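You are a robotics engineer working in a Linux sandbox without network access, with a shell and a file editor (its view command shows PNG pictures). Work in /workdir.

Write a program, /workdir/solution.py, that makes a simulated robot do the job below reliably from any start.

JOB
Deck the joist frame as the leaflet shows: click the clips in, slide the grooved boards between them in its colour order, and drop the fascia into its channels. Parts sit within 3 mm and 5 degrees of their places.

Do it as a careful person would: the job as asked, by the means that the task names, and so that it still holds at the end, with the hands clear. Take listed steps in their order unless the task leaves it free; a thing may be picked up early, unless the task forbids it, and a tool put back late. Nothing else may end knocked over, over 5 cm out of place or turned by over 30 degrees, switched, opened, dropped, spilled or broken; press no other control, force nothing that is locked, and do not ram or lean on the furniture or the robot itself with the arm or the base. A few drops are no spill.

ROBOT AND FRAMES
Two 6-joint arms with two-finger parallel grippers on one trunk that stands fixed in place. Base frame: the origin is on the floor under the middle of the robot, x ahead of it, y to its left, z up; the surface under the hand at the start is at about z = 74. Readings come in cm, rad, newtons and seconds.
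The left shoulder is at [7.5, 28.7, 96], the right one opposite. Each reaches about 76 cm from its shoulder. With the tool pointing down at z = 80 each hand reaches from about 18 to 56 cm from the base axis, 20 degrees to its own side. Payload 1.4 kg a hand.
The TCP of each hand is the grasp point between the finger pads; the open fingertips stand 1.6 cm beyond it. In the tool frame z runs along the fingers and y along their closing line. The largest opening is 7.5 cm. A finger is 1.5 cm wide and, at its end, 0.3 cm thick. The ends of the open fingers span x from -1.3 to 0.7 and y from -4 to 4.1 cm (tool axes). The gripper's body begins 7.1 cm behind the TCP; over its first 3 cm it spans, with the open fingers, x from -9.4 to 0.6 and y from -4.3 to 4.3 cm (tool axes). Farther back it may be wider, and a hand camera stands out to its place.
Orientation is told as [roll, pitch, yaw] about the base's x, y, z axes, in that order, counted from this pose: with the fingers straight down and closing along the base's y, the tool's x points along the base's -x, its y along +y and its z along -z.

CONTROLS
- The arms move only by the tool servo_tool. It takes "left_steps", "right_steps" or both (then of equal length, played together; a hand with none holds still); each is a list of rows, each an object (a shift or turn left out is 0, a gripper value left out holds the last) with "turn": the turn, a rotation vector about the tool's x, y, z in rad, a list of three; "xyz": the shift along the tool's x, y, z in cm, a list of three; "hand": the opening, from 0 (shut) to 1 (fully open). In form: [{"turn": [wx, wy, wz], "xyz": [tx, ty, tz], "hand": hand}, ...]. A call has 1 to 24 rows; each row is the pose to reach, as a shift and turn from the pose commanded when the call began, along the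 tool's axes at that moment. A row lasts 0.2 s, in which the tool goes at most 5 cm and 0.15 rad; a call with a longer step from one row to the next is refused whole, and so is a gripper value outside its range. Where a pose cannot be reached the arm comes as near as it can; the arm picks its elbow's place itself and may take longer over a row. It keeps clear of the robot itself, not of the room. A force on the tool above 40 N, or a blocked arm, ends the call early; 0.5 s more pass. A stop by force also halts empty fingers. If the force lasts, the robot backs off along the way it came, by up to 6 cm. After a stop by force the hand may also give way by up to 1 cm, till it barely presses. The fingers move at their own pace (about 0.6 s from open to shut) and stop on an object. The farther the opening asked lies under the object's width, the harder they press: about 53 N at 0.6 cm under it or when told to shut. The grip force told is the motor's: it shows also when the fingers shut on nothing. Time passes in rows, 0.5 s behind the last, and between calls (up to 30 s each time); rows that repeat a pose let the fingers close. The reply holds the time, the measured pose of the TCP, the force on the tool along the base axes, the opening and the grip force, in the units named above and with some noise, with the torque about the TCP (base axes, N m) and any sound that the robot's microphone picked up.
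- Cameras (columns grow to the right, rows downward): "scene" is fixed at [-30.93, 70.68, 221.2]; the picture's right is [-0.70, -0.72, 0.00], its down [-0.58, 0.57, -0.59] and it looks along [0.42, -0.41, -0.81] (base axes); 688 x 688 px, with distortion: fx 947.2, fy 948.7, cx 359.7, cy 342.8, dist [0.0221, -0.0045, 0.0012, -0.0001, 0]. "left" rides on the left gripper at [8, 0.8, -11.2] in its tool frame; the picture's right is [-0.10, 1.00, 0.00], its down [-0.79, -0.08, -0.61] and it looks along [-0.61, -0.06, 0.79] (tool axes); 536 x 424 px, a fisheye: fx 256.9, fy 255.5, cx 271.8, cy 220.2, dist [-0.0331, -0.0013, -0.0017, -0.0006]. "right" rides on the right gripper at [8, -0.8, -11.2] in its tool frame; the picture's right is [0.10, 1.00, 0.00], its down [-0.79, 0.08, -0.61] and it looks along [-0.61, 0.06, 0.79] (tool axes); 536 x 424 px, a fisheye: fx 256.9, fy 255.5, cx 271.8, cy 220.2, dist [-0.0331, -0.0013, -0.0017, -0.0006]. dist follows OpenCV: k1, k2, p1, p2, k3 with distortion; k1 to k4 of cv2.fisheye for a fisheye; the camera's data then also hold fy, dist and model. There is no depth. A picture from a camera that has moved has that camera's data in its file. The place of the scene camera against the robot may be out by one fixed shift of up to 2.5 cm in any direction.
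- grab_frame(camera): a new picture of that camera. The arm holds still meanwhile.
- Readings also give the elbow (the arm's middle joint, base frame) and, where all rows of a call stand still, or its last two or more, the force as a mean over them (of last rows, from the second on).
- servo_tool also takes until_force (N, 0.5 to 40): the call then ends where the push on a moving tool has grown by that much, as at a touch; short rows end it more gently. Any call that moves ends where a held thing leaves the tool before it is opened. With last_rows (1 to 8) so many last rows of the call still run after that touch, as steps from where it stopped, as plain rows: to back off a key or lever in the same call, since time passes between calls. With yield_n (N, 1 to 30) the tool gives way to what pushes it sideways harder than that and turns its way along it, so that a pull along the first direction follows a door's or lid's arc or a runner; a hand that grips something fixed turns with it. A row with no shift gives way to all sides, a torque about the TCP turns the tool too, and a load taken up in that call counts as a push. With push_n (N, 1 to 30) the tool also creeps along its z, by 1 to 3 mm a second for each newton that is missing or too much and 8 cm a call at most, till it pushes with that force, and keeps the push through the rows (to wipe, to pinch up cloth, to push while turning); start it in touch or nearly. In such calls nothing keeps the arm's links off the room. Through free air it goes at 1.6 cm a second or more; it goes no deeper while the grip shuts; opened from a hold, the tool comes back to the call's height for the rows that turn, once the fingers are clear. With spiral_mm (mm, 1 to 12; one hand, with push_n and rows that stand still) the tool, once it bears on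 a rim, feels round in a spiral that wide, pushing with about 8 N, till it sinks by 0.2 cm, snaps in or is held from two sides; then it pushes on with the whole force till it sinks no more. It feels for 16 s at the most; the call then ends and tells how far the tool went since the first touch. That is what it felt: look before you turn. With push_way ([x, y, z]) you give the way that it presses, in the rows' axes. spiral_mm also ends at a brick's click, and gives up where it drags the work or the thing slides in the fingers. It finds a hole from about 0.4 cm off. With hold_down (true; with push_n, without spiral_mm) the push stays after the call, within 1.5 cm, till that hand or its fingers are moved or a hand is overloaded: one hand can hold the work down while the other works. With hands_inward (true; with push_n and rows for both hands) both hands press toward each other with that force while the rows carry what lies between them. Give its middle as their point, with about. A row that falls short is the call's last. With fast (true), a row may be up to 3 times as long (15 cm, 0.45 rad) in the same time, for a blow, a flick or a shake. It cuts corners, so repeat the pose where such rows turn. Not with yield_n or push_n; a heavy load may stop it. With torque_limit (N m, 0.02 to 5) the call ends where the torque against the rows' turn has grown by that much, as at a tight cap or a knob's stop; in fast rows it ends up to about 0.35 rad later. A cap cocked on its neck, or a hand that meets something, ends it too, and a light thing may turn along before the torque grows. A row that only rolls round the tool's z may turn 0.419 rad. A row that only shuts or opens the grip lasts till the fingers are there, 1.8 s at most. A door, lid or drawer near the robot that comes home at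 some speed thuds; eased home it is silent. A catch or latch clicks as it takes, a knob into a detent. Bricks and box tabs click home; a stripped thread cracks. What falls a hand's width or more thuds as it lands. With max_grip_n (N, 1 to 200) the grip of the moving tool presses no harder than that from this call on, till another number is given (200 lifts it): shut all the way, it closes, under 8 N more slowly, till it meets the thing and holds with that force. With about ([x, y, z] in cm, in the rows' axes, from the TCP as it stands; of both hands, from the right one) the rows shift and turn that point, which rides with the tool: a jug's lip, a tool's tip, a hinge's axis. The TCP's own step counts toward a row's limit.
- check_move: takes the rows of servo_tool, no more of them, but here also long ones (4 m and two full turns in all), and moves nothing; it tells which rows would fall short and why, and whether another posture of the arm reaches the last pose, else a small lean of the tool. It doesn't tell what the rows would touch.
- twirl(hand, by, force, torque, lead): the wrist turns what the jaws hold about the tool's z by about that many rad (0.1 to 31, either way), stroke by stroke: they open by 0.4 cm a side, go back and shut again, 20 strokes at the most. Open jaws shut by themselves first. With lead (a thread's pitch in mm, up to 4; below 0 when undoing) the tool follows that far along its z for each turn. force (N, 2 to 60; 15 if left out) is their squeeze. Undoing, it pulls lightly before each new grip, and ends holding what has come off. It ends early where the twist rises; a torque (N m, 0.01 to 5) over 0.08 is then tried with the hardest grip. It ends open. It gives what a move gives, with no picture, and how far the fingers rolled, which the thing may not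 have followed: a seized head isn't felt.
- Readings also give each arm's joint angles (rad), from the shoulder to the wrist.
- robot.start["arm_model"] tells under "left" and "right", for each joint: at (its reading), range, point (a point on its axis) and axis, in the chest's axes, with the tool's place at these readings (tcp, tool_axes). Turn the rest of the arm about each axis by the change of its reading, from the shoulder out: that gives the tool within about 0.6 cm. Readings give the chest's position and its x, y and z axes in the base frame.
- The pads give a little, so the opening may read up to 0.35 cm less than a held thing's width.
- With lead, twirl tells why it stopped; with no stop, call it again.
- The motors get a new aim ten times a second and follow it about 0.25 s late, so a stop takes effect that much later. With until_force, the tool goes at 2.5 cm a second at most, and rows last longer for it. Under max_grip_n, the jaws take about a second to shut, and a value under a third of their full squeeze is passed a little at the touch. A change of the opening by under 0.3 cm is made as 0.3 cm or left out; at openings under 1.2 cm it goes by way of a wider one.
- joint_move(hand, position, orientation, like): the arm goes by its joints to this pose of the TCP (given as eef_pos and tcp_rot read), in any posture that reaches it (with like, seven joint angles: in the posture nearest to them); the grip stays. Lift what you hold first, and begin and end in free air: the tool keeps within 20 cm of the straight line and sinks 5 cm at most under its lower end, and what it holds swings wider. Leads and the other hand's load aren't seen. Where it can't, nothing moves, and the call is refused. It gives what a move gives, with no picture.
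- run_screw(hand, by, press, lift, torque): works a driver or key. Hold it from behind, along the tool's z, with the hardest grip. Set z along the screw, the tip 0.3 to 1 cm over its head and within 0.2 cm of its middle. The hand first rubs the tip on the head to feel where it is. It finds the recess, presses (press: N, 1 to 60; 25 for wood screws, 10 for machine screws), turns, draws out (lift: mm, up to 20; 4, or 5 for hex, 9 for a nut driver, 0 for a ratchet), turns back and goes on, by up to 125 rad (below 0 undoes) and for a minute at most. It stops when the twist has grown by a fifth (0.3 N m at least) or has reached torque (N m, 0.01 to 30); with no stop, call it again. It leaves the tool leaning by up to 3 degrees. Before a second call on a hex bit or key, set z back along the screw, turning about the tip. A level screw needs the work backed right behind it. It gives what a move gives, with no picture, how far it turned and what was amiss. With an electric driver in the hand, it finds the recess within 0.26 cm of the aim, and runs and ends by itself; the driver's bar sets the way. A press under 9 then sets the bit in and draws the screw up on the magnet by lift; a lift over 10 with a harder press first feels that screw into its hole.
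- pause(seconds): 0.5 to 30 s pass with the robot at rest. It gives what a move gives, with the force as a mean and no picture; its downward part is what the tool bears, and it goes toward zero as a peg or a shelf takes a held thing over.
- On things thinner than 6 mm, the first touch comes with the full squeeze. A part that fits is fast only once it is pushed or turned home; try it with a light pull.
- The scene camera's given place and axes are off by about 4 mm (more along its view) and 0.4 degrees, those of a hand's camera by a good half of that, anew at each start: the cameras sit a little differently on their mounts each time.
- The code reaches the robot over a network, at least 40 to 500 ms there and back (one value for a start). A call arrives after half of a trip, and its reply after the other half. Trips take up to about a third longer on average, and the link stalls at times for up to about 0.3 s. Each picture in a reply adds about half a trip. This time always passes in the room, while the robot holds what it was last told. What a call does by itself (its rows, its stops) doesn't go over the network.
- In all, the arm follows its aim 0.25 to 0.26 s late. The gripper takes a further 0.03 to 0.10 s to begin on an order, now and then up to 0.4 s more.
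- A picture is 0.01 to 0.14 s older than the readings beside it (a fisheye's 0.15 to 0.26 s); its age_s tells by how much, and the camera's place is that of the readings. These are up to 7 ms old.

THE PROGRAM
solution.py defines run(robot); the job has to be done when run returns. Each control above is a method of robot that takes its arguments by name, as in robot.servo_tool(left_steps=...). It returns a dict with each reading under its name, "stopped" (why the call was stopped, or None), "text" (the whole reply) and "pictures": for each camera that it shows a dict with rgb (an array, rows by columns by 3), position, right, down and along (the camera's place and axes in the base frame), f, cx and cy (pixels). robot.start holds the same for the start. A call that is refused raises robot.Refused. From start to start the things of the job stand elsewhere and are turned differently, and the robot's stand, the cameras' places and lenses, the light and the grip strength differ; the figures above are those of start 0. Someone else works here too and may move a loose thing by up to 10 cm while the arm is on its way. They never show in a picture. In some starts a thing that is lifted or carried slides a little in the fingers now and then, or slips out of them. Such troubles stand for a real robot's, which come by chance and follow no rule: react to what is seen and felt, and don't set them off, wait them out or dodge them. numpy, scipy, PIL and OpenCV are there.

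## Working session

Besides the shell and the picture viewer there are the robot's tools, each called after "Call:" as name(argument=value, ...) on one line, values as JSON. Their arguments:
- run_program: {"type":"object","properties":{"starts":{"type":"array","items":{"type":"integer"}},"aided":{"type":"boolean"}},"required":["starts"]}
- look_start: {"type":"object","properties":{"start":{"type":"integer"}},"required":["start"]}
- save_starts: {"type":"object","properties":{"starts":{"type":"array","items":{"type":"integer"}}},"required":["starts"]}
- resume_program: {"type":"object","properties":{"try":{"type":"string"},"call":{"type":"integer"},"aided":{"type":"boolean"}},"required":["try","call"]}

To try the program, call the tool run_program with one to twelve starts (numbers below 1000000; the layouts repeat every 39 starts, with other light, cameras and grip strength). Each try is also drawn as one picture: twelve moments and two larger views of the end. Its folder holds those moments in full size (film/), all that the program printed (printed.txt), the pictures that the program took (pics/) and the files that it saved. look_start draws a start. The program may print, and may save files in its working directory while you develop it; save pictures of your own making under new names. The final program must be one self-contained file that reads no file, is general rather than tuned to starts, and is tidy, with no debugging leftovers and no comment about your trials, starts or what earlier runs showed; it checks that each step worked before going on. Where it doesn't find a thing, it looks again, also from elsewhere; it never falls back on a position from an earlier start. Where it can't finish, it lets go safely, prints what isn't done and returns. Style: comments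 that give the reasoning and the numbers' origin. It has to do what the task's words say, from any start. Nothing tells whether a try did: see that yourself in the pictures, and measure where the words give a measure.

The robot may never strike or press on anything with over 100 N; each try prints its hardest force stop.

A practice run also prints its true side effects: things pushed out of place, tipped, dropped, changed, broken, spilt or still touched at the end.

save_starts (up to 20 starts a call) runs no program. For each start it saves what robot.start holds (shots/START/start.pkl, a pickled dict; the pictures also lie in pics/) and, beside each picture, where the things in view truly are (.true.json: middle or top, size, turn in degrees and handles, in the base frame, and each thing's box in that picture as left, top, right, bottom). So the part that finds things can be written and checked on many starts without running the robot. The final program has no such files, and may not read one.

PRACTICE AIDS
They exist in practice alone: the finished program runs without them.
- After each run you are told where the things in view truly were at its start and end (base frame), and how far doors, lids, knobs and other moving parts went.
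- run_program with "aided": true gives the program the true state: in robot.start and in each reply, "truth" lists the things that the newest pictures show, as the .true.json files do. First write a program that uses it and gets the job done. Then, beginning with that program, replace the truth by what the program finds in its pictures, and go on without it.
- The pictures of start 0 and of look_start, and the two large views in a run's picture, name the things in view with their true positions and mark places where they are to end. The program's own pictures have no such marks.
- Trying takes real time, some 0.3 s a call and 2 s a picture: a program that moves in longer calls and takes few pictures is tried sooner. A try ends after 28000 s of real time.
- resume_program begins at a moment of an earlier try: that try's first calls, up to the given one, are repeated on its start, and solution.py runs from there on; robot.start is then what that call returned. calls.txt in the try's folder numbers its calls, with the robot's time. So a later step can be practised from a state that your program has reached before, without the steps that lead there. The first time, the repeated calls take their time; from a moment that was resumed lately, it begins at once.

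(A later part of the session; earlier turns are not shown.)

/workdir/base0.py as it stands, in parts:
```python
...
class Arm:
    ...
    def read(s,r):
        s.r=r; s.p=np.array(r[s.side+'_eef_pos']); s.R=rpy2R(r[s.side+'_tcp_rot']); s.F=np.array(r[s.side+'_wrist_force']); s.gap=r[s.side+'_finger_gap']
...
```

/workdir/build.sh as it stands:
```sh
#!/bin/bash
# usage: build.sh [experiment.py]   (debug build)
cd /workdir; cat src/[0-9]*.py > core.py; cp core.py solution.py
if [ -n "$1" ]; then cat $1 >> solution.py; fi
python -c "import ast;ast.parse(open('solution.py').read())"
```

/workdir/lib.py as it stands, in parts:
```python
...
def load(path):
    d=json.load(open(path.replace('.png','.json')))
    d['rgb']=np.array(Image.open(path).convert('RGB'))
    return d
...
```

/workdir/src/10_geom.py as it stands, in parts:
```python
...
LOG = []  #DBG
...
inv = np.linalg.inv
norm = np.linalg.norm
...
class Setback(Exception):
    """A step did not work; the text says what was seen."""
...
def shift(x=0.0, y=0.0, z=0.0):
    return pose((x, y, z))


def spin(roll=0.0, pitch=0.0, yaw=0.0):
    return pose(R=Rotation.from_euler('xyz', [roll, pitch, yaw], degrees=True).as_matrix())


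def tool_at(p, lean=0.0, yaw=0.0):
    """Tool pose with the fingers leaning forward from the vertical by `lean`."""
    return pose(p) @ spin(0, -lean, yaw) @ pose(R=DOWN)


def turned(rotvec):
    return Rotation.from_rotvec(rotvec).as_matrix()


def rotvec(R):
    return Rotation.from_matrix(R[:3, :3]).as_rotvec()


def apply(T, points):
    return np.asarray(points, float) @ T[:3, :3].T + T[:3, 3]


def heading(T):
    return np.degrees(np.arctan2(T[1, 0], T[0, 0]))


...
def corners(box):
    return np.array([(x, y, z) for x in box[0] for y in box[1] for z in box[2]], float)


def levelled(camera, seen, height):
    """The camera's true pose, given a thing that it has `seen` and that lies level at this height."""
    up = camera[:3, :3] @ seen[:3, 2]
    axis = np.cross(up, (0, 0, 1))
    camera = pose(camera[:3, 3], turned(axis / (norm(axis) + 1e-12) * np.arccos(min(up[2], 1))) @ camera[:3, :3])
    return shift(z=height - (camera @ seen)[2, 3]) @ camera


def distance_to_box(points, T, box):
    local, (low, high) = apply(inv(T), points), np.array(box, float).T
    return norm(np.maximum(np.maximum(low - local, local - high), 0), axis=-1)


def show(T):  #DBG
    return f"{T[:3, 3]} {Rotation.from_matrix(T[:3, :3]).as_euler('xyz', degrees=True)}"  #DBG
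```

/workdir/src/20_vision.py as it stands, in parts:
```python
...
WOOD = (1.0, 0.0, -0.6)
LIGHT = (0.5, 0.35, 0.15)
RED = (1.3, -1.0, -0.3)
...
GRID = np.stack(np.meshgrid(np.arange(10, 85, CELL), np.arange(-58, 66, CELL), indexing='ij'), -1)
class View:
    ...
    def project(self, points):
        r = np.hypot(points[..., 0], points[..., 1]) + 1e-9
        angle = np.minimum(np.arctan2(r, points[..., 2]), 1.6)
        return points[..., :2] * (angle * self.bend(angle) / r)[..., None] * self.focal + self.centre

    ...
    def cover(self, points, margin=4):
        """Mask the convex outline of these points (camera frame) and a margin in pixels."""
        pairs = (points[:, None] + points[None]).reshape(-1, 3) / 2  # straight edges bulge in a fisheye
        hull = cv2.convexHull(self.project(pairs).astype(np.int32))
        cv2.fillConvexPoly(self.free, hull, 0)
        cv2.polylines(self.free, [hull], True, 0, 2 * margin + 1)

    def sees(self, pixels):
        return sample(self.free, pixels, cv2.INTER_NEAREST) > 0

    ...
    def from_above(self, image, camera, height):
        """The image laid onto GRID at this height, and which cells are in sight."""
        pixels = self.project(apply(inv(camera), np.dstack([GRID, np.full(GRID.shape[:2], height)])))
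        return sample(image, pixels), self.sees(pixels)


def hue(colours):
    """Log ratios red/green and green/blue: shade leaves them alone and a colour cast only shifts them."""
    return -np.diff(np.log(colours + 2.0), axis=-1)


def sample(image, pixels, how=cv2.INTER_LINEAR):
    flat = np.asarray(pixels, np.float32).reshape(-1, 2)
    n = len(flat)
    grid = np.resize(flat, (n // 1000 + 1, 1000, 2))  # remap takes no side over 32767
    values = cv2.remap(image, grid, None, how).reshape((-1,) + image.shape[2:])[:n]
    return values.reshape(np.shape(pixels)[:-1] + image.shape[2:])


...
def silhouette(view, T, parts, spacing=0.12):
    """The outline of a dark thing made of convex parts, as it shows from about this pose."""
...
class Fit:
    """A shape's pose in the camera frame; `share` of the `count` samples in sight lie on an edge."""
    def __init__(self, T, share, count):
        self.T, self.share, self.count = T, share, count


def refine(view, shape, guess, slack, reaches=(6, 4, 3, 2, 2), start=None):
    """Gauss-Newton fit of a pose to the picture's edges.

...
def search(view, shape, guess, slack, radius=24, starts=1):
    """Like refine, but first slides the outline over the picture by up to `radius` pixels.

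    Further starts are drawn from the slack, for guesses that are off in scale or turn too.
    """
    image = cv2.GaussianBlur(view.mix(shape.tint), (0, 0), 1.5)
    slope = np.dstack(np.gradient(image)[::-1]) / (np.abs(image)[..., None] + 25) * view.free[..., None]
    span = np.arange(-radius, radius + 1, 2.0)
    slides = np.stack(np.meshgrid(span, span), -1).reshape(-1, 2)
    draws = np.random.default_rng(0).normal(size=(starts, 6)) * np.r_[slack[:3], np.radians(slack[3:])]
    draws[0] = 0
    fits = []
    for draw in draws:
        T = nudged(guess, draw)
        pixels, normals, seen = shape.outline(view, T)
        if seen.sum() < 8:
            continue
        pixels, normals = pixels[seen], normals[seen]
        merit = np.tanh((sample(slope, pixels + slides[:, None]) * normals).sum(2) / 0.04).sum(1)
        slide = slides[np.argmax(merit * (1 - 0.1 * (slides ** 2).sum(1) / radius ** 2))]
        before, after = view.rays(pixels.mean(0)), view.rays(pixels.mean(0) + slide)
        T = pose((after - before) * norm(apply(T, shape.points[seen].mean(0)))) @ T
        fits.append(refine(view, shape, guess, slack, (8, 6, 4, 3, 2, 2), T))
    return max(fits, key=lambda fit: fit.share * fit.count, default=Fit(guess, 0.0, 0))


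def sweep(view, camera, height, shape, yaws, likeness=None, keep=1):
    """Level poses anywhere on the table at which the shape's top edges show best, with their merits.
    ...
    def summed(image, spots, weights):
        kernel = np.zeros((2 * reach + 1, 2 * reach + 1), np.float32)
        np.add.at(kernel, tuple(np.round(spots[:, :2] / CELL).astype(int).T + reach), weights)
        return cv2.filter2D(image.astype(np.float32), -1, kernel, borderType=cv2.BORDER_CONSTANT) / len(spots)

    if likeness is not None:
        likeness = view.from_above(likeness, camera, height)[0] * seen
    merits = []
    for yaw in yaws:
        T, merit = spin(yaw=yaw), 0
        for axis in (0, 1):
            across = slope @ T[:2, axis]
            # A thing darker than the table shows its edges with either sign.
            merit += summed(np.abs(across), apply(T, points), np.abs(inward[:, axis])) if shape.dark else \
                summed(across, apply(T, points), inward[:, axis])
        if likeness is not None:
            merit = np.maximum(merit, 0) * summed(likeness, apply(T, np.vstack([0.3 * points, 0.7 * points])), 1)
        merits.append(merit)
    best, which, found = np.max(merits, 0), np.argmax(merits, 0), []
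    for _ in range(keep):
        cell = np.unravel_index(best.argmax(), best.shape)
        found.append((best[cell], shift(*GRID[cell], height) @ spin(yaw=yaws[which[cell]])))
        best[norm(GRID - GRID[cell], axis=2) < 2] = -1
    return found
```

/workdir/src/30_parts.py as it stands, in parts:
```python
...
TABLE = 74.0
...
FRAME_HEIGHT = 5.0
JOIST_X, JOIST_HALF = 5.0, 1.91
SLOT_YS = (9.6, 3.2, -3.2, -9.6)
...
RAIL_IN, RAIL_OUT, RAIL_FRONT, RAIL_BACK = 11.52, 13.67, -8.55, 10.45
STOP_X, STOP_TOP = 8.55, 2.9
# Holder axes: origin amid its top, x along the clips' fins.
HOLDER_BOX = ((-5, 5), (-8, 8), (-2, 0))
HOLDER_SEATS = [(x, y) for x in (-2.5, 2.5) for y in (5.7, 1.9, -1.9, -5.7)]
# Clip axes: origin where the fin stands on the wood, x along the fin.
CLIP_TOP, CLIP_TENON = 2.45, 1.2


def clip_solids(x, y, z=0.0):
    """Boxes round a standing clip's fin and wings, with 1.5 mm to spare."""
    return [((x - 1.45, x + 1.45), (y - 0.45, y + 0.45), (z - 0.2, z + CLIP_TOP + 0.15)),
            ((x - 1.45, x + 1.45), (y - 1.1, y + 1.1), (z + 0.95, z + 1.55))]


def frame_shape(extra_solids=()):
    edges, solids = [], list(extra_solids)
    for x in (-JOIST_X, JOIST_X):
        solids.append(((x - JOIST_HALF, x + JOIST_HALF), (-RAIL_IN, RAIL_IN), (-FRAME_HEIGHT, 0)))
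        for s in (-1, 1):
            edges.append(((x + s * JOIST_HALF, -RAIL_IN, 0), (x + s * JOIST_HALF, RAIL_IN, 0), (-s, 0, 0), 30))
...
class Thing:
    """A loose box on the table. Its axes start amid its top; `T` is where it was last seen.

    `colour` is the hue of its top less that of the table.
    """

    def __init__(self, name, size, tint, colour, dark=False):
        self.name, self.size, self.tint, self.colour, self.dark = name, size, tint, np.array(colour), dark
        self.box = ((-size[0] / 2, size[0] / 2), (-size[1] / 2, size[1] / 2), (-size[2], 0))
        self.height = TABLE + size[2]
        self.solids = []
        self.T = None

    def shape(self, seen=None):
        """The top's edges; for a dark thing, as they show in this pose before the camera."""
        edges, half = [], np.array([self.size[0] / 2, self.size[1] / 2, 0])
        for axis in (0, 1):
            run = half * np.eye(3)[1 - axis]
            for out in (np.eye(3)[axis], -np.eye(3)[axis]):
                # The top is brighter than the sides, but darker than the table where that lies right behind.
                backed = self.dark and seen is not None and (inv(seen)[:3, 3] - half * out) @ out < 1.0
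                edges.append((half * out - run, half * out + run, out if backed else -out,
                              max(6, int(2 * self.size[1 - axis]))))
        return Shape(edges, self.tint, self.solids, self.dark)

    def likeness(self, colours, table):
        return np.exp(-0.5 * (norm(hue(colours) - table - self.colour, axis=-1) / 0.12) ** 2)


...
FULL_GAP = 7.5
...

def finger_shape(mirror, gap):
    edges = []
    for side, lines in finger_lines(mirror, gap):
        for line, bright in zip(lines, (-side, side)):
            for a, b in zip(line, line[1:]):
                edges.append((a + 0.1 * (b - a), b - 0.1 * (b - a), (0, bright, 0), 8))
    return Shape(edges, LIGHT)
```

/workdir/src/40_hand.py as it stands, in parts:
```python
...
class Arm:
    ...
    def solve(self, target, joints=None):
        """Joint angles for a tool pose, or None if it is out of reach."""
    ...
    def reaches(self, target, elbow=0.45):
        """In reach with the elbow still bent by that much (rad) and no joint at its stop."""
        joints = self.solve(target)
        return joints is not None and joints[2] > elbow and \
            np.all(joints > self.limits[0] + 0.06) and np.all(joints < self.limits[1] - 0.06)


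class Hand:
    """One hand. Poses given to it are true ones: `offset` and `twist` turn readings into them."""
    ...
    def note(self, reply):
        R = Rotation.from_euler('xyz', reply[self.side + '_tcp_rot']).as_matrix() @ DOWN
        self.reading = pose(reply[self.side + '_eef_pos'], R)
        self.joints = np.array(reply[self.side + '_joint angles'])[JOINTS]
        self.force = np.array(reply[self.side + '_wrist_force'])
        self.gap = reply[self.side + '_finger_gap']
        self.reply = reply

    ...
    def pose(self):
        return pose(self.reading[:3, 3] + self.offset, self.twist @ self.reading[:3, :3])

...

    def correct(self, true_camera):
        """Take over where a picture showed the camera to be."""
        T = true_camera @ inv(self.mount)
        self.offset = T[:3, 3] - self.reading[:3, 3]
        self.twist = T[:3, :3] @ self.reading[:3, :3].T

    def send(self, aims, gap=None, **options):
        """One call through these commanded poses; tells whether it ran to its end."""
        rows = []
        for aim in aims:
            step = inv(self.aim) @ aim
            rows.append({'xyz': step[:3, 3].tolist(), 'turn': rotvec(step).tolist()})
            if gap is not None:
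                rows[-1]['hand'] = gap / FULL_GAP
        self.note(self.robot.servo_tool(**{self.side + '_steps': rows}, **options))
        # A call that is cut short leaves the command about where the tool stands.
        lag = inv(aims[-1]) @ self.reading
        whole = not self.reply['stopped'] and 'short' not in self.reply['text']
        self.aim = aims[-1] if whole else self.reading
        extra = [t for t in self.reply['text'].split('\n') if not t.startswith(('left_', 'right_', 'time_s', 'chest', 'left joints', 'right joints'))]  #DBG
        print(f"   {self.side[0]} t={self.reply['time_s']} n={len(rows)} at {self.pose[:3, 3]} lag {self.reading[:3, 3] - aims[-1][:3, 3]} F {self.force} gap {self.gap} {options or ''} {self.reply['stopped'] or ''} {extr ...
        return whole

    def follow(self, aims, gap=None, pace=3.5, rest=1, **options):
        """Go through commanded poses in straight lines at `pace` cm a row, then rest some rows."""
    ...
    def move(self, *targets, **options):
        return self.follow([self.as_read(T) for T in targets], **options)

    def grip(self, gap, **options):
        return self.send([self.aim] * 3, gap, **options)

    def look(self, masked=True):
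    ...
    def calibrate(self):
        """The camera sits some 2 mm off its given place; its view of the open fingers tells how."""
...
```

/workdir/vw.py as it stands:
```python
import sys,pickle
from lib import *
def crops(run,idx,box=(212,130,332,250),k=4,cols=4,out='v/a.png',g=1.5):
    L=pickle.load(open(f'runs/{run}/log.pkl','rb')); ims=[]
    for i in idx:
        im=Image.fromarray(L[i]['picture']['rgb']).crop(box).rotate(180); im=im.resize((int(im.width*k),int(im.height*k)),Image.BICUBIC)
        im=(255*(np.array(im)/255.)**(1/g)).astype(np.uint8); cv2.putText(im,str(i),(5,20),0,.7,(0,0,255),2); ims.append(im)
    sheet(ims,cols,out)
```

```bash
cd /workdir; python - <<'E'
s=open('src/20_vision.py').read()
s=s.replace('''            across = slope @ T[:2, axis]
            # A thing darker than the table shows its edges with either sign.
            merit += summed(np.abs(across), apply(T, points), np.abs(inward[:, axis])) if shape.dark else \\
                summed(across, apply(T, points), inward[:, axis])
''','''            across, signs = slope @ T[:2, axis], inward[:, axis]
            if shape.dark:  # side, top, table: every edge of a dark thing brightens away from the camera
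                across, signs = across * np.sign((GRID - camera[:2, 3]) @ T[:2, axis]), np.abs(signs)
            merit += summed(across, apply(T, points), signs)
''')
open('src/20_vision.py','w').write(s)

s=open('src/30_parts.py').read()
s=s.replace('''CLIP_TOP, CLIP_TENON = 2.45, 1.2

''','''CLIP_TOP, CLIP_TENON = 2.45, 1.2
CLIP_BOX = ((-1.3, 1.3), (-0.95, 0.95), (-CLIP_TENON, CLIP_TOP))


def prism(plan, heights):
    """Corners of an upright prism whose plan is mirrored about x and y."""
    return np.array([(a * x, b * y, z) for x, y in plan for a in (1, -1) for b in (1, -1) for z in heights])


CLIP_PARTS = [prism([(0.77, 0.29)], (-CLIP_TENON, 0)),          # tenon
              prism([(0.81, 0.34), (1.3, 0.1)], (0, CLIP_TOP)),  # fin
              prism([(0.55, 0.94), (1.3, 0.6)], (1.14, 1.34))]   # wings

''')
s=s.replace('''STOP_X, STOP_TOP = 8.55, 2.9
''','''STOP_X, STOP_TOP = 8.55, 2.9
FRAME_BOXES = [((-10.65, RAIL_BACK), (-RAIL_OUT, RAIL_OUT), (-FRAME_HEIGHT, 0)),
               ((-8.5, RAIL_BACK), (-RAIL_IN, RAIL_IN), (0, STOP_TOP))]
LEAFLET_BOX = ((17, 35), (-34, 16), (-FRAME_HEIGHT, 22))  # it stands behind the frame and leans away
PLATFORM_BOX = ((-15, 15.3), (-45.5, 45.5), (85, 90))     # the robot's own, in base axes
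''')
s=s.replace('''    `colour` is the hue of its top less that of the table.
''','''    `colour` is the shade of its top less that of the table.
''')
s=s.replace('''        return np.exp(-0.5 * (norm(hue(colours) - table - self.colour, axis=-1) / 0.12) ** 2)
''','''        # Shadows change the brightness some three times as much as they do the hue.
        return np.exp(-0.5 * norm((shade(colours) - table - self.colour) / (0.35, 0.12, 0.12), axis=-1) ** 2)
''')
s=s.replace('''def finger_shape(''','''def hand_hull(mirror, gap):
    """Balls (centre in tool axes, radius) round the camera, its bracket, the fingers and the body's corners."""
    balls = [(8.8, -0.7 * mirror, -12.3, 2.0), (4, 0, -13, 1.0)]
    for s in (-1, 1):
        balls += [(x, s * (gap / 2 + r), z, r) for x, z, r in ((0, 1.3, 0.15), (0.2, -1.2, 0.4), (-2.6, -1.2, 0.4),
                                                               (0, -3.5, 0.8), (-0.6, -5.5, 1.2), (-6, -5.5, 1.2))]
        balls.append((-8.4, s * 3.3, -8, 1.2))
    return np.array(balls)


def finger_shape(''')
open('src/30_parts.py','w').write(s)
s=open('src/20_vision.py').read()
a=s.index('def hue'); b=s.index('def sample')
s=s[:a]+'''def shade(colours):
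    """Logs of green, red/green and green/blue: exposure and colour cast only shift them."""
    red, green, blue = np.moveaxis(np.log(colours + 2.0), -1, 0)
    return np.stack([green, red - green, green - blue], -1)


'''+s[b:]
open('src/20_vision.py','w').write(s)

s=open('src/40_hand.py').read()
s=s.replace('''        # A call that is cut short leaves the command about where the tool stands.
        lag = inv(aims[-1]) @ self.reading
        whole = not self.reply['stopped'] and 'short' not in self.reply['text']
        self.aim = aims[-1] if whole else self.reading
        extra = [t for t in self.reply['text'].split('\\n') if not t.startswith(('left_', 'right_', 'time_s', 'chest', 'left joints', 'right joints'))]  #DBG
''','''        # A call that is cut short, or that presses, leaves the command where the tool stands.
        whole = not self.reply['stopped'] and not self.told('out of reach') and not self.told('now the measured')
        self.aim = aims[-1] if whole and 'push_n' not in options else self.reading
        extra = [t for t in self.reply['text'].split('\\n') if not t.startswith(('left_', 'right_', 'time_s', 'chest', 'left joints', 'right joints'))]  #DBG
''')
s=s.replace("{options or ''} {self.reply['stopped'] or ''} {extra or ''}","{ {k: v for k, v in options.items() if k != 'push_way'} or ''} {extra or ''}")
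s=s.replace('''    def send(self''','''    def told(self, words):
        return words in self.reply['text']

    def send(self''')
s=s.replace('''    def grip(self, gap, **options):
        return self.send([self.aim] * 3, gap, **options)
''','''    def settle(self, target, within=0.1, tries=3):
        """Joint friction leaves the tool some millimetres off its command, so aim off by what is missing."""
        for _ in range(tries):
            way, turn = target[:3, 3] - self.pose[:3, 3], rotvec(target[:3, :3] @ self.pose[:3, :3].T)
            if norm(way[:2]) < within and abs(way[2]) < 1.5 * within and norm(turn) < 0.012:
                return True
            if not self.follow([pose(self.aim[:3, 3] + self.twist_free(way), turned(turn) @ self.aim[:3, :3])], pace=2):
                return False
        return False

    def twist_free(self, way):
        return way

    def slide(self, way, **options):
        """Shift the command by this much along the base's axes."""
        return self.follow([pose(way) @ self.aim], **options)

    def press(self, way, force, rows=2, **options):
        """Creep along `way` (base axes) until the tool pushes with this force."""
        self.send([self.aim] * rows, push_n=force, push_way=(self.pose[:3, :3].T @ way).tolist(), **options)

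    def grip(self, gap, **options):
        return self.send([self.aim] * 3, gap, **options)
''').replace('self.twist_free(way)','way').replace('''    def twist_free(self, way):
        return way

''','')
open('src/40_hand.py','w').write(s)
E
cat > src/50_room.py <<'E'
# ---------------------------------------------------------------------------
# The work place: what is where
# ---------------------------------------------------------------------------

UP = np.array([0.0, 0.0, 1.0])
# Tool poses (x, y, z, lean) of the left hand from which its camera overlooks the table; the right
# hand's are their mirror images. The first one is also where a hand waits, out of the other's way.
LOOKOUTS = [(31, 27, 102, 22), (25, 27, 102, 0), (36, 10, 102, 22), (38, 40, 100, 25), (26, 8, 102, 0)]
# The fascia, 7.5 cm high, is the tallest thing on the table; fingers and load pass 2.5 cm over it.
CLEAR = TABLE + 10


class Room:
    """Both hands and all that they have seen. The frame is screwed down, so it anchors every pose."""

    def __init__(self, robot):
        self.left, self.right = self.hands = Hand(robot, 'left'), Hand(robot, 'right')
        self.frame = None
        self.table_shade = {}
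        self.holder = Thing('clip holder', (10, 16, 2), WOOD, (0.1, 0.15, 0.24))
        self.fascia = Thing('fascia', (25.6, 1.6, 7.5), LIGHT, (0.6, -0.04, -0.12))
        self.grey = Thing('grey board', BOARD, LIGHT, (0.0, 0.02, 0.0), dark=True)
        self.beige = Thing('beige board', BOARD, WOOD, (0.27, 0.14, 0.28))
        self.red = Thing('red board', BOARD, RED, (-0.7, 0.61, 0.2))
        self.loose = [self.fascia, self.red, self.holder, self.beige, self.grey]  # the plainest to see first
        self.seats = list(HOLDER_SEATS)   # of the holder, with a clip in them
        self.parked = []                  # slots in which a clip stands loose
        self.clicked = []                 # slots in which a clip is home
        self.laid = []                    # lanes with a board

    # -- getting about ------------------------------------------------------

    def clearance(self, hand, T, gap, but=()):
        """Least distance of the hand in this pose from the things on the table and the robot's platform."""
        balls = hand_hull(hand.mirror, gap)
        boxes = [(np.eye(4), PLATFORM_BOX), (self.frame, LEAFLET_BOX)]
        boxes += [(self.frame, box) for box in FRAME_BOXES if 'frame' not in but]
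        boxes += [(thing.T, box) for thing in self.loose if thing.T is not None and thing not in but
                  for box in [thing.box] + thing.solids]
        centres = apply(T, balls[:, :3])
        return min((distance_to_box(centres, place, box) - balls[:, 3]).min() for place, box in boxes)

    def travel(self, hand, target, gap=None, height=CLEAR + 2):
        """Up to `height` (of the TCP), across, and down to the target; the other hand makes way first."""
        other = self.left if hand is self.right else self.right
        if norm(other.pose[:3, 3] - self.lookout(other)[:3, 3]) > 8:
            self.go(other, self.lookout(other))
        self.go(hand, target, gap, height)

    def go(self, hand, target, gap=None, height=CLEAR + 2):
        here = hand.pose
        if norm(here[:2, 3] - target[:2, 3]) < 3:
            way = [target]
        else:
            way = [shift(z=max(0, height - T[2, 3])) @ T for T in (here, target)] + [target]
        if not hand.move(*way, gap=gap):
            raise Setback(f'the {hand.side} arm was stopped on its way')

    def lookout(self, hand, index=0):
        x, y, z, lean = LOOKOUTS[index]
        return tool_at((x, -hand.mirror * y, z), lean)

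    # -- the frame ----------------------------------------------------------

    def frame_edges(self):
        solids = [box for slot in self.parked + self.clicked for box in clip_solids(*slot)]
        solids += [((-8.6, 8.6), (y - 2.9, y + 2.9), (-0.1, BOARD[2] + 0.1)) for y in self.laid]
        return frame_shape(solids)

    def hide(self, view, camera, things):
        for thing in things:
            if thing.T is not None:
                view.cover(apply(inv(camera) @ thing.T, corners(thing.box)), 2)

    def spot_frame(self, hand, view):
        """The frame's pose before the camera, or None. The wrist may be tilted by 6 degrees from its reading."""
        shape, guesses = self.frame_edges(), []
        for roll in (-4, 0, 4):
            for pitch in (-4, 0, 4):
                camera = pose(hand.camera[:3, 3], (spin(roll, pitch) @ hand.camera)[:3, :3])
                merit, T = sweep(view, camera, TABLE + FRAME_HEIGHT, shape, np.arange(-9, 10, 3))[0]
                guesses.append((merit, inv(camera) @ T))
        guesses.sort(key=lambda guess: -guess[0])
        fit = max((search(view, shape, T, (1.5, 1.5, 1.5, 3, 3, 3), 8) for _, T in guesses[:4]), key=Fit.hits)
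        print('spot frame', fit.share, fit.count)  #DBG
        return fit.T if fit.share > 0.75 and fit.count > 150 else None

    def sight_frame(self, hand, view):
        """Correct the hand's pose by the frame in its picture; tells whether the frame showed."""
        shape = self.frame_edges()
        for starts in (1, 8):
            fit = search(view, shape, inv(hand.camera) @ self.frame, (1, 1, 1, 3, 3, 3), starts=starts)
            if fit.share > 0.85:
                break
        good = fit.share > 0.7 and fit.count > 50
        if good:
            hand.correct(self.frame @ inv(fit.T))
        print(f'   frame {fit.share:.2f}/{fit.count} offset {hand.offset} twist {np.degrees(rotvec(hand.twist))}')  #DBG
        return good

    def survey(self):
        """Calibrate both cameras and anchor the frame."""
        sightings = []
        for hand in self.hands:
            self.go(hand, self.lookout(hand), FULL_GAP)
        for hand in self.hands:
            calibrated = False
            for index in range(len(LOOKOUTS)):
                if index:
                    self.travel(hand, self.lookout(hand, index))
                calibrated = calibrated or hand.calibrate()
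                view = hand.look()
                seen = self.spot_frame(hand, view)
                if calibrated and seen is not None:
                    sightings.append((hand, view, inv(seen), hand.reading))
                    break
            else:
                raise Setback(f'the {hand.side} camera does not find the joist frame')
        # A hand's position reads far better than its turn, so the line between the hands gives the frame's heading.
        in_frame = np.array([(camera @ inv(hand.mount))[:2, 3] for hand, _, camera, _ in sightings])
        as_read = np.array([reading[:2, 3] for *_, reading in sightings])
        self.frame = spin(yaw=np.angle(complex(*(as_read[0] - as_read[1])) / complex(*(in_frame[0] - in_frame[1])), True))
        self.frame[:3, 3] = (*(as_read.mean(0) - self.frame[:2, :2] @ in_frame.mean(0)), TABLE + FRAME_HEIGHT)
        print('frame', show(self.frame))  #DBG
        for hand, view, camera, reading in sightings:
            camera = self.frame @ camera
            hand.correct(camera, reading)
            # Most of what lies before the frame and beside it is bare table.
            top, seen = view.from_above(view.colour, camera, TABLE)
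            off = np.abs(GRID - self.frame[:2, 3] + (4, 0))
            self.table_shade[hand.side] = np.median(shade(top[seen & (off[..., 0] < 20) & (off[..., 1] < 36)
                                                              & ((off[..., 0] > 13) | (off[..., 1] > 16))]), 0)
        for hand, view, camera, _ in sightings:
            self.spot(hand, view, self.frame @ camera, self.loose)

    # -- loose things -------------------------------------------------------

    def fit_thing(self, hand, view, thing, fit):
        """Whether this fit lies on enough edges and has the thing's colour inside."""
        shape = thing.shape()
        pixels = view.project(apply(fit.T, np.vstack([0.4 * shape.points, 0.85 * shape.points])))
        colours = sample(view.colour, pixels[view.sees(pixels)]) if fit.count > 0.45 * len(shape.points) else []
        likeness = np.quantile(thing.likeness(colours, self.table_shade[hand.side]), 0.7) if len(colours) else 0
        print(f'   {thing.name} {fit.share:.2f}/{fit.count} like {likeness:.2f} at {show(hand.camera @ fit.T)}')  #DBG
        return fit.share > 0.75 and likeness > 0.35

    def spot(self, hand, view, camera, things):
        """Look all over one picture for those of these things whose place is not known."""
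        for box in FRAME_BOXES:
            view.cover(apply(inv(camera) @ self.frame, corners(box)), 1)
        self.hide(view, camera, self.loose)
        self.holder.solids = [box for seat in self.seats for box in clip_solids(*seat)]
        for thing in things:
            if thing.T is None:
                likeness = thing.likeness(view.colour, self.table_shade[hand.side]).astype(np.float32)
                guesses = sweep(view, camera, thing.height, thing.shape(), np.arange(-90, 90, 4), likeness, 4)
                fits = [refine(view, thing.shape(inv(camera) @ T), inv(camera) @ T, (1, 1, 0.5, 1, 1, 4), (5, 4, 3, 2, 2))
                        for _, T in guesses]
                fit = max(fits, key=lambda fit: fit.hits() * fit.share)
                if fit.count > 0.6 * len(thing.shape().points) and self.fit_thing(hand, view, thing, fit):
                    T = camera @ fit.T
                    thing.T = shift(*T[:2, 3], thing.height) @ spin(yaw=heading(T))
                    self.hide(view, camera, [thing])

    def find(self, thing):
        """Go from lookout to lookout until the thing is seen."""
        hands = self.hands if thing.size == BOARD else self.hands[::-1]
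        for hand, index in [(hand, index) for hand in hands for index in range(len(LOOKOUTS))]:
            if thing.T is not None:
                return
            self.travel(hand, self.lookout(hand, index), FULL_GAP)
            view = hand.look()
            self.sight_frame(hand, view)
            self.spot(hand, view, hand.camera, [thing])
        if thing.T is None:
            raise Setback(f'the {thing.name} is nowhere to be seen')

    def sight(self, hand, thing, view=None):
        """From close by: update where the thing lies, and the hand's tilt and height by it."""
        view = view or hand.look()
        guess = inv(hand.camera) @ thing.T
        for starts in (1, 8):
            fit = search(view, thing.shape(guess), guess, (1, 1, 0.7, 2, 2, 4), starts=starts)
            if fit.share > 0.9:
                break
        if not self.fit_thing(hand, view, thing, fit):
            thing.T = None
            raise Setback(f'the {thing.name} is not where it was')
        hand.correct(levelled(hand.camera, fit.T, thing.height))
        thing.T = hand.camera @ fit.T


E
cat > src/60_clips.py <<'E'
# ---------------------------------------------------------------------------
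# Clips
# ---------------------------------------------------------------------------

FINGERTIP = shift(0.1, 0, 1.6)
# The fingertips pinch the fin just above the wings, which end 1.34 cm up.
CLIP_GRIP, CLIP_GAP = 1.55, 1.7
CLIP_LEANS = (30, 25, 35, 20, 40, 15, 45, 50)
SLOTS = [(x, y) for x in (JOIST_X, -JOIST_X) for y in SLOT_YS]  # the leaflet's order: far joist first


def clip_grasp(place, lean, above=0.0):
    return place @ tool_at((0, 0, CLIP_GRIP + above), lean) @ inv(FINGERTIP)


def between_pads(T):
    """A held thing's pose in tool axes as the pads leave it: centred, and turned about the closing line only."""
    return shift(T[0, 3], 0, T[2, 3]) @ spin(pitch=np.degrees(np.arctan2(T[0, 2], T[2, 2])))


def facing_away(T):
    """Of a symmetric thing's two headings, the one that points away from the robot."""
    return T @ spin(yaw=180) if T[0, 0] < 0 else T


class Clipper:
    """Takes clips from the holder by their fins and clicks them into the joists."""

    def __init__(self, room):
        self.room = room

    def slot_pose(self, slot):
        return self.room.frame @ shift(*slot)

    def seat_pose(self, seat):
        return facing_away(self.room.holder.T @ shift(*seat))

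    def grips(self, place, hands, but):
        """The (hand, lean) pairs that can stand over this place and at it, with what each costs."""
        costs = {}
        for hand in hands:
            for lean in CLIP_LEANS:
                low = clip_grasp(place, lean)
                if self.room.clearance(hand, low, CLIP_GAP, but) > 1.0 and hand.arm.reaches(low) and \
                        hand.arm.reaches(clip_grasp(place, lean, 4.5)):
                    # A steep lean flattens the camera's view, and a stretched arm is soft.
                    costs[hand, lean] = abs(lean - 28) / 10 + 3 * max(0, 1.0 - hand.arm.solve(low)[2])
        return costs

    def route(self, slot):
        """The next hop (source, hand, lean, target) of a clip on its way to this slot.

        Where no hand reaches both ends, the clip is first stood loose in a free slot, there to be taken anew.
        """
        room = self.room
        free = {s: self.grips(self.slot_pose(s), room.hands, ['frame']) for s in SLOTS if s not in room.clicked}
        if room.parked:
            sources = {('slot', s): free[s] for s in room.parked}
        else:
            room.find(room.holder)
            sources = {('seat', s): self.grips(self.seat_pose(s), room.hands, [room.holder]) for s in room.seats}

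        def hops(first, second):
            return [(first[grip] + second[grip], grip) for grip in first if grip in second]

        options = []
        for source, grips in sources.items():
            options += [(cost, source, *grip, slot) for cost, grip in hops(grips, free[slot])]
            for relay in free:
                onward = [cost for cost, _ in hops(free[relay], free[slot])]
                if relay != slot and relay not in room.parked and onward:
                    extra = min(onward) + (5 if relay[0] == slot[0] else 9)
                    options += [(cost + extra, source, *grip, relay) for cost, grip in hops(grips, free[relay])]
        if not options:
            raise Setback('no hand can bring a clip to its slot')
        return min(options, key=lambda option: option[0])[1:]

    def take(self, source, hand, lean):
        """Pull a clip out of the holder or a slot; gives its pose in tool axes."""
        room, (kind, spot) = self.room, source

        def place():
            return self.seat_pose(spot) if kind == 'seat' else self.slot_pose(spot) @ shift(z=0.1)

        def sight():
            if kind == 'seat':
                room.sight(hand, room.holder)
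            elif not room.sight_frame(hand, hand.look()):
                raise Setback('the frame does not show')

        room.travel(hand, clip_grasp(place(), lean, 7 if kind == 'seat' else 4), CLIP_GAP)
        sight()
        # The fin's top is 0.9 cm above the grip; line up 1 cm above that.
        for above in (2.0, 0.0):
            hand.settle(clip_grasp(place(), lean, above), 0.12)
            sight()
        print('  grasp off', show(inv(place()) @ hand.pose @ FINGERTIP))  #DBG
        hand.settle(clip_grasp(place(), lean), 0.15, 2)
        hand.grip(0)
        sight()
        held = between_pads(inv(hand.pose) @ place())
        print('  held', show(held), 'tip', show(inv(held) @ FINGERTIP))  #DBG
        if not 0.35 < hand.gap < 0.9:
            hand.grip(CLIP_GAP)
            hand.slide(4 * UP)
            raise Setback('the fingers missed the fin')
        (room.seats if kind == 'seat' else room.parked).remove(spot)
        room.holder.solids = [box for seat in room.seats for box in clip_solids(*seat)]
        hand.slide(3.5 * UP, pace=0.8, rest=0)
        return held

    def sight_held(self, hand, held):
        """Picture of frame and held clip: corrects the hand and gives the clip's pose in tool axes."""
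        view, to_camera = hand.look(), inv(hand.mount)
        fit = refine(view, silhouette(view, to_camera @ held, CLIP_PARTS), to_camera @ held,
                     (0.08, 0.03, 0.08, 0.5, 2, 0.5), (4, 3, 2, 2))
        print(f'   clip {fit.share:.2f}/{fit.count} moved {show(inv(held) @ hand.mount @ fit.T)}')  #DBG
        if fit.share > 0.6:
            held = hand.mount @ fit.T
        view.cover(apply(to_camera @ held, corners(CLIP_BOX)), 2)
        if not self.room.sight_frame(hand, view):
            raise Setback('the frame does not show')
        return held

    def set(self, hand, held, slot, click):
        """Stand the held clip in a slot, and push it home if it is to stay there."""
        room, place = self.room, self.slot_pose(slot)

        def tool(above):
            return place @ shift(z=above) @ inv(held)

        room.travel(hand, tool(4.5), height=CLEAR + 4)
        held = self.sight_held(hand, held)
        for attempt in range(3):
            for _ in range(3):
                hand.settle(tool(CLIP_TENON + 0.45), 0.08)
                held = self.sight_held(hand, held)
                off = (inv(place) @ hand.pose @ held)[:3, 3]
                print('  over slot', show(inv(place) @ hand.pose @ held))  #DBG
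                if norm(off[:2]) < 0.12:
                    break
            # It takes 15 to 18 N to click; at 3 N the clip only sinks in.
            hand.press(-UP, 22 if click else 3, spiral_mm=4)
            snapped = hand.told('snap')
            held = self.sight_held(hand, held)
            print('  in slot', show(inv(place) @ hand.pose @ held))  #DBG
            if (inv(place) @ hand.pose @ held)[2, 3] < 0.6:
                break
            hand.slide(1.5 * UP)
        else:
            raise Setback('the clip does not find its slot')
        for force in (24, 30):
            if click and not snapped:
                hand.press(-UP, force, 10)
                snapped = hand.told('snap')
        hand.grip(CLIP_GAP)
        hand.slide(4 * UP, pace=1.5)
        (room.clicked if snapped else room.parked).append(slot)

    def fill(self):
        for slot in SLOTS:
            while slot not in self.room.clicked:
                source, hand, lean, target = self.route(slot)
                print('HOP', source, hand.side, lean, target)  #DBG
                self.set(hand, self.take(source, hand, lean), target, target == slot)
                mark(self.room)  #DBG


E
python - <<'E'
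s=open('/workdir/src/30_parts.py').read()
s=s.replace("# Holder axes:","BOARD = (17.0, 5.6, 2.5)\n# Holder axes:").replace("HOLDER_BOX = ((-5, 5), (-8, 8), (-2, 0))\n","")
open('/workdir/src/30_parts.py','w').write(s)
s=open('/workdir/src/20_vision.py').read()
s=s.replace('''        self.T, self.share, self.count = T, share, count
''','''        self.T, self.share, self.count = T, share, count

    def hits(self):
        return self.share * self.count
''').replace("key=lambda fit: fit.share * fit.count, default","key=Fit.hits, default")
open('/workdir/src/20_vision.py','w').write(s)
s=open('/workdir/src/40_hand.py').read()
s=s.replace('''    def correct(self, true_camera):
        """Take over where a picture showed the camera to be."""
        T = true_camera @ inv(self.mount)
        self.offset = T[:3, 3] - self.reading[:3, 3]
        self.twist = T[:3, :3] @ self.reading[:3, :3].T
''','''    def correct(self, true_camera, reading=None):
        """Take over where a picture showed the camera to be (at an earlier reading, if given)."""
        T, reading = true_camera @ inv(self.mount), self.reading if reading is None else reading
        self.offset = T[:3, 3] - reading[:3, 3]
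        self.twist = turned(rotvec(T[:3, :3] @ reading[:3, :3].T))
''')
open('/workdir/src/40_hand.py','w').write(s)
E
cat > src/89_dev.py <<'E'
import glob, io, os, sys, time, traceback  #DBG
class Counter:  #DBG
    def __init__(s, robot): s.robot, s.n, s.start, s.t, s.marks, s.truth = robot, 0, robot.start, 0, [], None  #DBG
    def __getattr__(s, name):  #DBG
        if name == 'Refused': return s.robot.Refused  #DBG
        def call(**k):  #DBG
            s.n += 1; r = getattr(s.robot, name)(**k); s.last = name; s.t = r.get('time_s', s.t); s.truth = r.get('truth', s.truth); return r  #DBG
        return call  #DBG
class Pk(pickle.Pickler):  #DBG
    def persistent_id(s, o): return 'robot' if isinstance(o, Counter) else ('cls:' + o.__name__ if isinstance(o, type) and globals().get(o.__name__) is o and o.__name__ not in ('Rotation',) else None)  #DBG
def mark(room, label=''):  #DBG
    c = room.left.robot  #DBG
    if c.last != 'servo_tool': return  #DBG
    for h in room.hands: h.reply = {k: v for k, v in h.reply.items() if k != 'pictures'}  #DBG
    Pk(open(f'ck_{c.t:.1f}.pkl', 'wb')).dump((c.n, room)); print(f'MARK {label} call {c.n} t {c.t}')  #DBG
def load_room(path, c):  #DBG
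    class U(pickle.Unpickler):  #DBG
        def persistent_load(s, p): return c if p == 'robot' else globals()[p[4:]]  #DBG
    return U(open(path, 'rb')).load()  #DBG
def dev_room(robot):  #DBG
    c = Counter(robot); t = robot.start['time_s']  #DBG
    if t == 0: return Room(c)  #DBG
    start = os.getcwd().split('_start')[-1]  #DBG
    c.n, room = load_room(sorted(glob.glob(f'/workdir/runs/*_start{start}/ck_{t:.1f}.pkl'))[-1], c)  #DBG
    for k, v in vars(Room(c)).items(): vars(room).setdefault(k, v)  #DBG
    for h in room.hands: h.note(robot.start)  #DBG
    return room  #DBG
def dev_run(robot, job):  #DBG
    out = sys.stdout; sys.stdout = open('trace.txt', 'w', buffering=1); t0 = time.time()  #DBG
    try: job(dev_room(robot))  #DBG
    except Exception: traceback.print_exc(file=sys.stdout); print(traceback.format_exc()[-600:], file=out)  #DBG
    finally:  #DBG
        sys.stdout = out; pickle.dump(LOG, open('log.pkl', 'wb'))  #DBG
        print(''.join(l for l in open('trace.txt') if l.startswith('!')), f'{len(LOG)} pics {time.time() - t0:.0f}s')  #DBG
E
cat > x5.py <<'E'
def job(room):
    if room.frame is None: room.survey()
    Clipper(room).fill()
    for h in room.hands: room.go(h,room.lookout(h))
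    mark(room)
def run(robot): dev_run(robot,job)
E
./build.sh x5.py
```

```text
(no output)
```

Call:
run_program(starts=[4], aided=true)

```text
start 4: the program ran to its end; ended at 17 s after 12 calls; force stops 0; side effects: none; picture: runs/009_start4/film.png
truly, at the start (base frame, cm): grey grooved board middle [55.1, 32.5, 75.2], turned -78.0 degrees; beige grooved board middle [64.8, 42.7, 75.2], turned -98.0 degrees; red grooved board middle [35.0, 32.4, 75.2], turned -1.0 degrees; white fascia board middle [27.4, -7.6, 77.7], turned -90.0 degrees; black deck clip middle [49.3, -16.4, 76.6], turned -79.0 degrees; black deck clip middle [50.1, -20.2, 76.6], turned -79.0 degrees; black deck clip middle [50.8, -23.9, 76.6], turned -79.0 degrees; black deck clip middle [51.6, -27.6, 76.6], turned -79.0 degrees; black deck clip middle [54.2, -15.5, 76.6], turned -79.0 degrees; black deck clip middle [55.0, -19.2, 76.6], turned -79.0 degrees; black deck clip middle [55.7, -22.9, 76.6], turned -79.0 degrees; black deck clip middle [56.5, -26.6, 76.6], turned -79.0 degrees; folded blue t-shirt middle [44.7, -55.2, 77.1], turned -89.0 degrees; folded blue t-shirt middle [45.0, -54.8, 75.0], turned -91.0 degrees
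truly, at the end (base frame, cm): grey grooved board middle [55.1, 32.5, 75.2], turned -78.0 degrees; beige grooved board middle [64.8, 42.7, 75.2], turned -98.0 degrees; red grooved board middle [35.0, 32.4, 75.2], turned -1.0 degrees; white fascia board middle [27.4, -7.6, 77.7], turned -90.0 degrees; black deck clip middle [49.3, -16.4, 76.6], turned -79.0 degrees; black deck clip middle [50.1, -20.2, 76.6], turned -79.0 degrees; black deck clip middle [50.8, -23.9, 76.6], turned -79.0 degrees; black deck clip middle [51.6, -27.6, 76.6], turned -79.0 degrees; black deck clip middle [54.2, -15.5, 76.6], turned -79.0 degrees; black deck clip middle [55.0, -19.2, 76.6], turned -79.0 degrees; black deck clip middle [55.7, -22.9, 76.6], turned -79.0 degrees; black deck clip middle [56.5, -26.6, 76.6], turned -79.0 degrees; clip holder middle [52.9, -21.5, 75.0], turned -79.0 degrees; deck leaflet middle [80.0, 5.6, 87.3], turned -89.0 degrees; folded blue t-shirt middle [45.0, -54.8, 75.0], turned -91.0 degrees; folded blue t-shirt middle [44.7, -55.2, 77.1], turned -89.0 degrees
^^^^^^^^^^^^^^^^
  File "solution.py", line 1043, in job
    Clipper(room).fill()
    ~~~~~~~~~~~~~~~~~~^^
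  File "solution.py", line 1003, in fill
    self.set(hand, self.take(source, hand, lean), target, target == slot)
                   ~~~~~~~~~^^^^^^^^^^^^^^^^^^^^
  File "solution.py", line 934, in take
    sight()
    ~~~~~^^
  File "solution.py", line 925, in sight
    room.sight(hand, room.holder)
    ~~~~~~~~~~^^^^^^^^^^^^^^^^^^^
  File "solution.py", line 834, in sight
    raise Setback(f'the {thing.name} is not where it was')
<run_path>.Setback: the clip holder is not where it was

 6 pics 18s
```

```bash
cd /workdir; cat runs/009_start4/trace.txt | cut -c1-220 | head -50; python -c "
from vw import *
crops('009_start4',[1,3,4,5],box=(0,0,536,424),k=1.3,cols=2,g=1.2)"
```

```text
   l t=2.4 n=9 at [ 31.02  27.15 101.86] lag [ 0.02  0.15 -0.14] F [ 0.3 -0.7  0.8] gap 7.5  
   r t=4.8 n=9 at [ 31.06 -26.96 101.99] lag [ 0.06  0.04 -0.01] F [0.3 0.  1. ] gap 7.5  
   pic 0 left
calib left 0.9861111111111112 72 [  7.91   0.86 -11.19] [-37.57   0.19  95.55]
   pic 1 left
spot frame 0.9712460063897763 313
   pic 2 right
calib right 1.0 72 [  7.86  -0.94 -10.97] [-37.67  -0.12  84.29]
   pic 3 right
spot frame 0.9877300613496932 326
frame [53.29  9.88 79.  ] [ 0.    0.   -0.04]
   fascia 0.50/114 like 0.48 at [ 71.37 -12.77  81.61] [ -0.09  -0.34 -31.4 ]
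   red board 0.99/90 like 0.91 at [35.26 32.3  76.16] [  0.5   -0.53 -91.01]
   clip holder 1.00/65 like 0.80 at [ 52.55 -21.08  76.53] [-0.62 -0.28 11.08]
   grey board 0.43/90 like 0.95 at [27.37  9.7  76.65] [  0.01  -0.09 -90.02]
   fascia 1.00/105 like 0.57 at [27.64 -7.37 80.85] [ -1.1    1.35 -89.35]
   beige board 1.00/90 like 0.77 at [64.14 41.48 77.01] [ 0.64  0.28 -7.17]
   grey board 0.42/90 like 0.90 at [ 81.21 -16.97  77.44] [0.05 0.16 9.3 ]
HOP ('seat', (-2.5, 5.7)) right 35 (5.0, -9.6)
   r t=13.1 n=11 at [ 48.03 -16.21  86.05] lag [-0.15 -0.08  0.14] F [-1.  -0.5 -0.8] gap 1.65  
   pic 4 right
   clip holder 1.00/71 like 0.60 at [ 53.14 -21.43  76.01] [-0.5  -0.49 11.14]
   r t=14.6 n=4 at [ 48.93 -16.1   81.05] lag [0.16 0.2  0.27] F [ 0.1 -0.6  0.1] gap 1.65  
   r t=15.6 n=2 at [ 48.47 -16.47  80.56] lag [ 0.02  0.11 -0.08] F [ 0.1  0.8 -0.1] gap 1.65  
   r t=16.6 n=2 at [ 48.51 -16.41  80.73] lag [-0.09  0.09 -0.27] F [ 4.8  1.1 -1.3] gap 1.65  
   pic 5 right
   clip holder 1.00/58 like 0.34 at [ 53.06 -21.35  76.12] [-0.14 -0.17 10.88]
Traceback (most recent call last):
  File "solution.py", line 1036, in dev_run
    try: job(dev_room(robot))  #DBG
         ~~~^^^^^^^^^^^^^^^^^
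  File "solution.py", line 1043, in job
    Clipper(room).fill()
    ~~~~~~~~~~~~~~~~~~^^
  File "solution.py", line 1003, in fill
    self.set(hand, self.take(source, hand, lean), target, target == slot)
                   ~~~~~~~~~^^^^^^^^^^^^^^^^^^^^
  File "solution.py", line 934, in take
    sight()
    ~~~~~^^
  File "solution.py", line 925, in sight
    room.sight(hand, room.holder)
    ~~~~~~~~~~^^^^^^^^^^^^^^^^^^^
  File "solution.py", line 834, in sight
    raise Setback(f'the {thing.name} is not where it was')
<run_path>.Setback: the clip holder is not where it was
```

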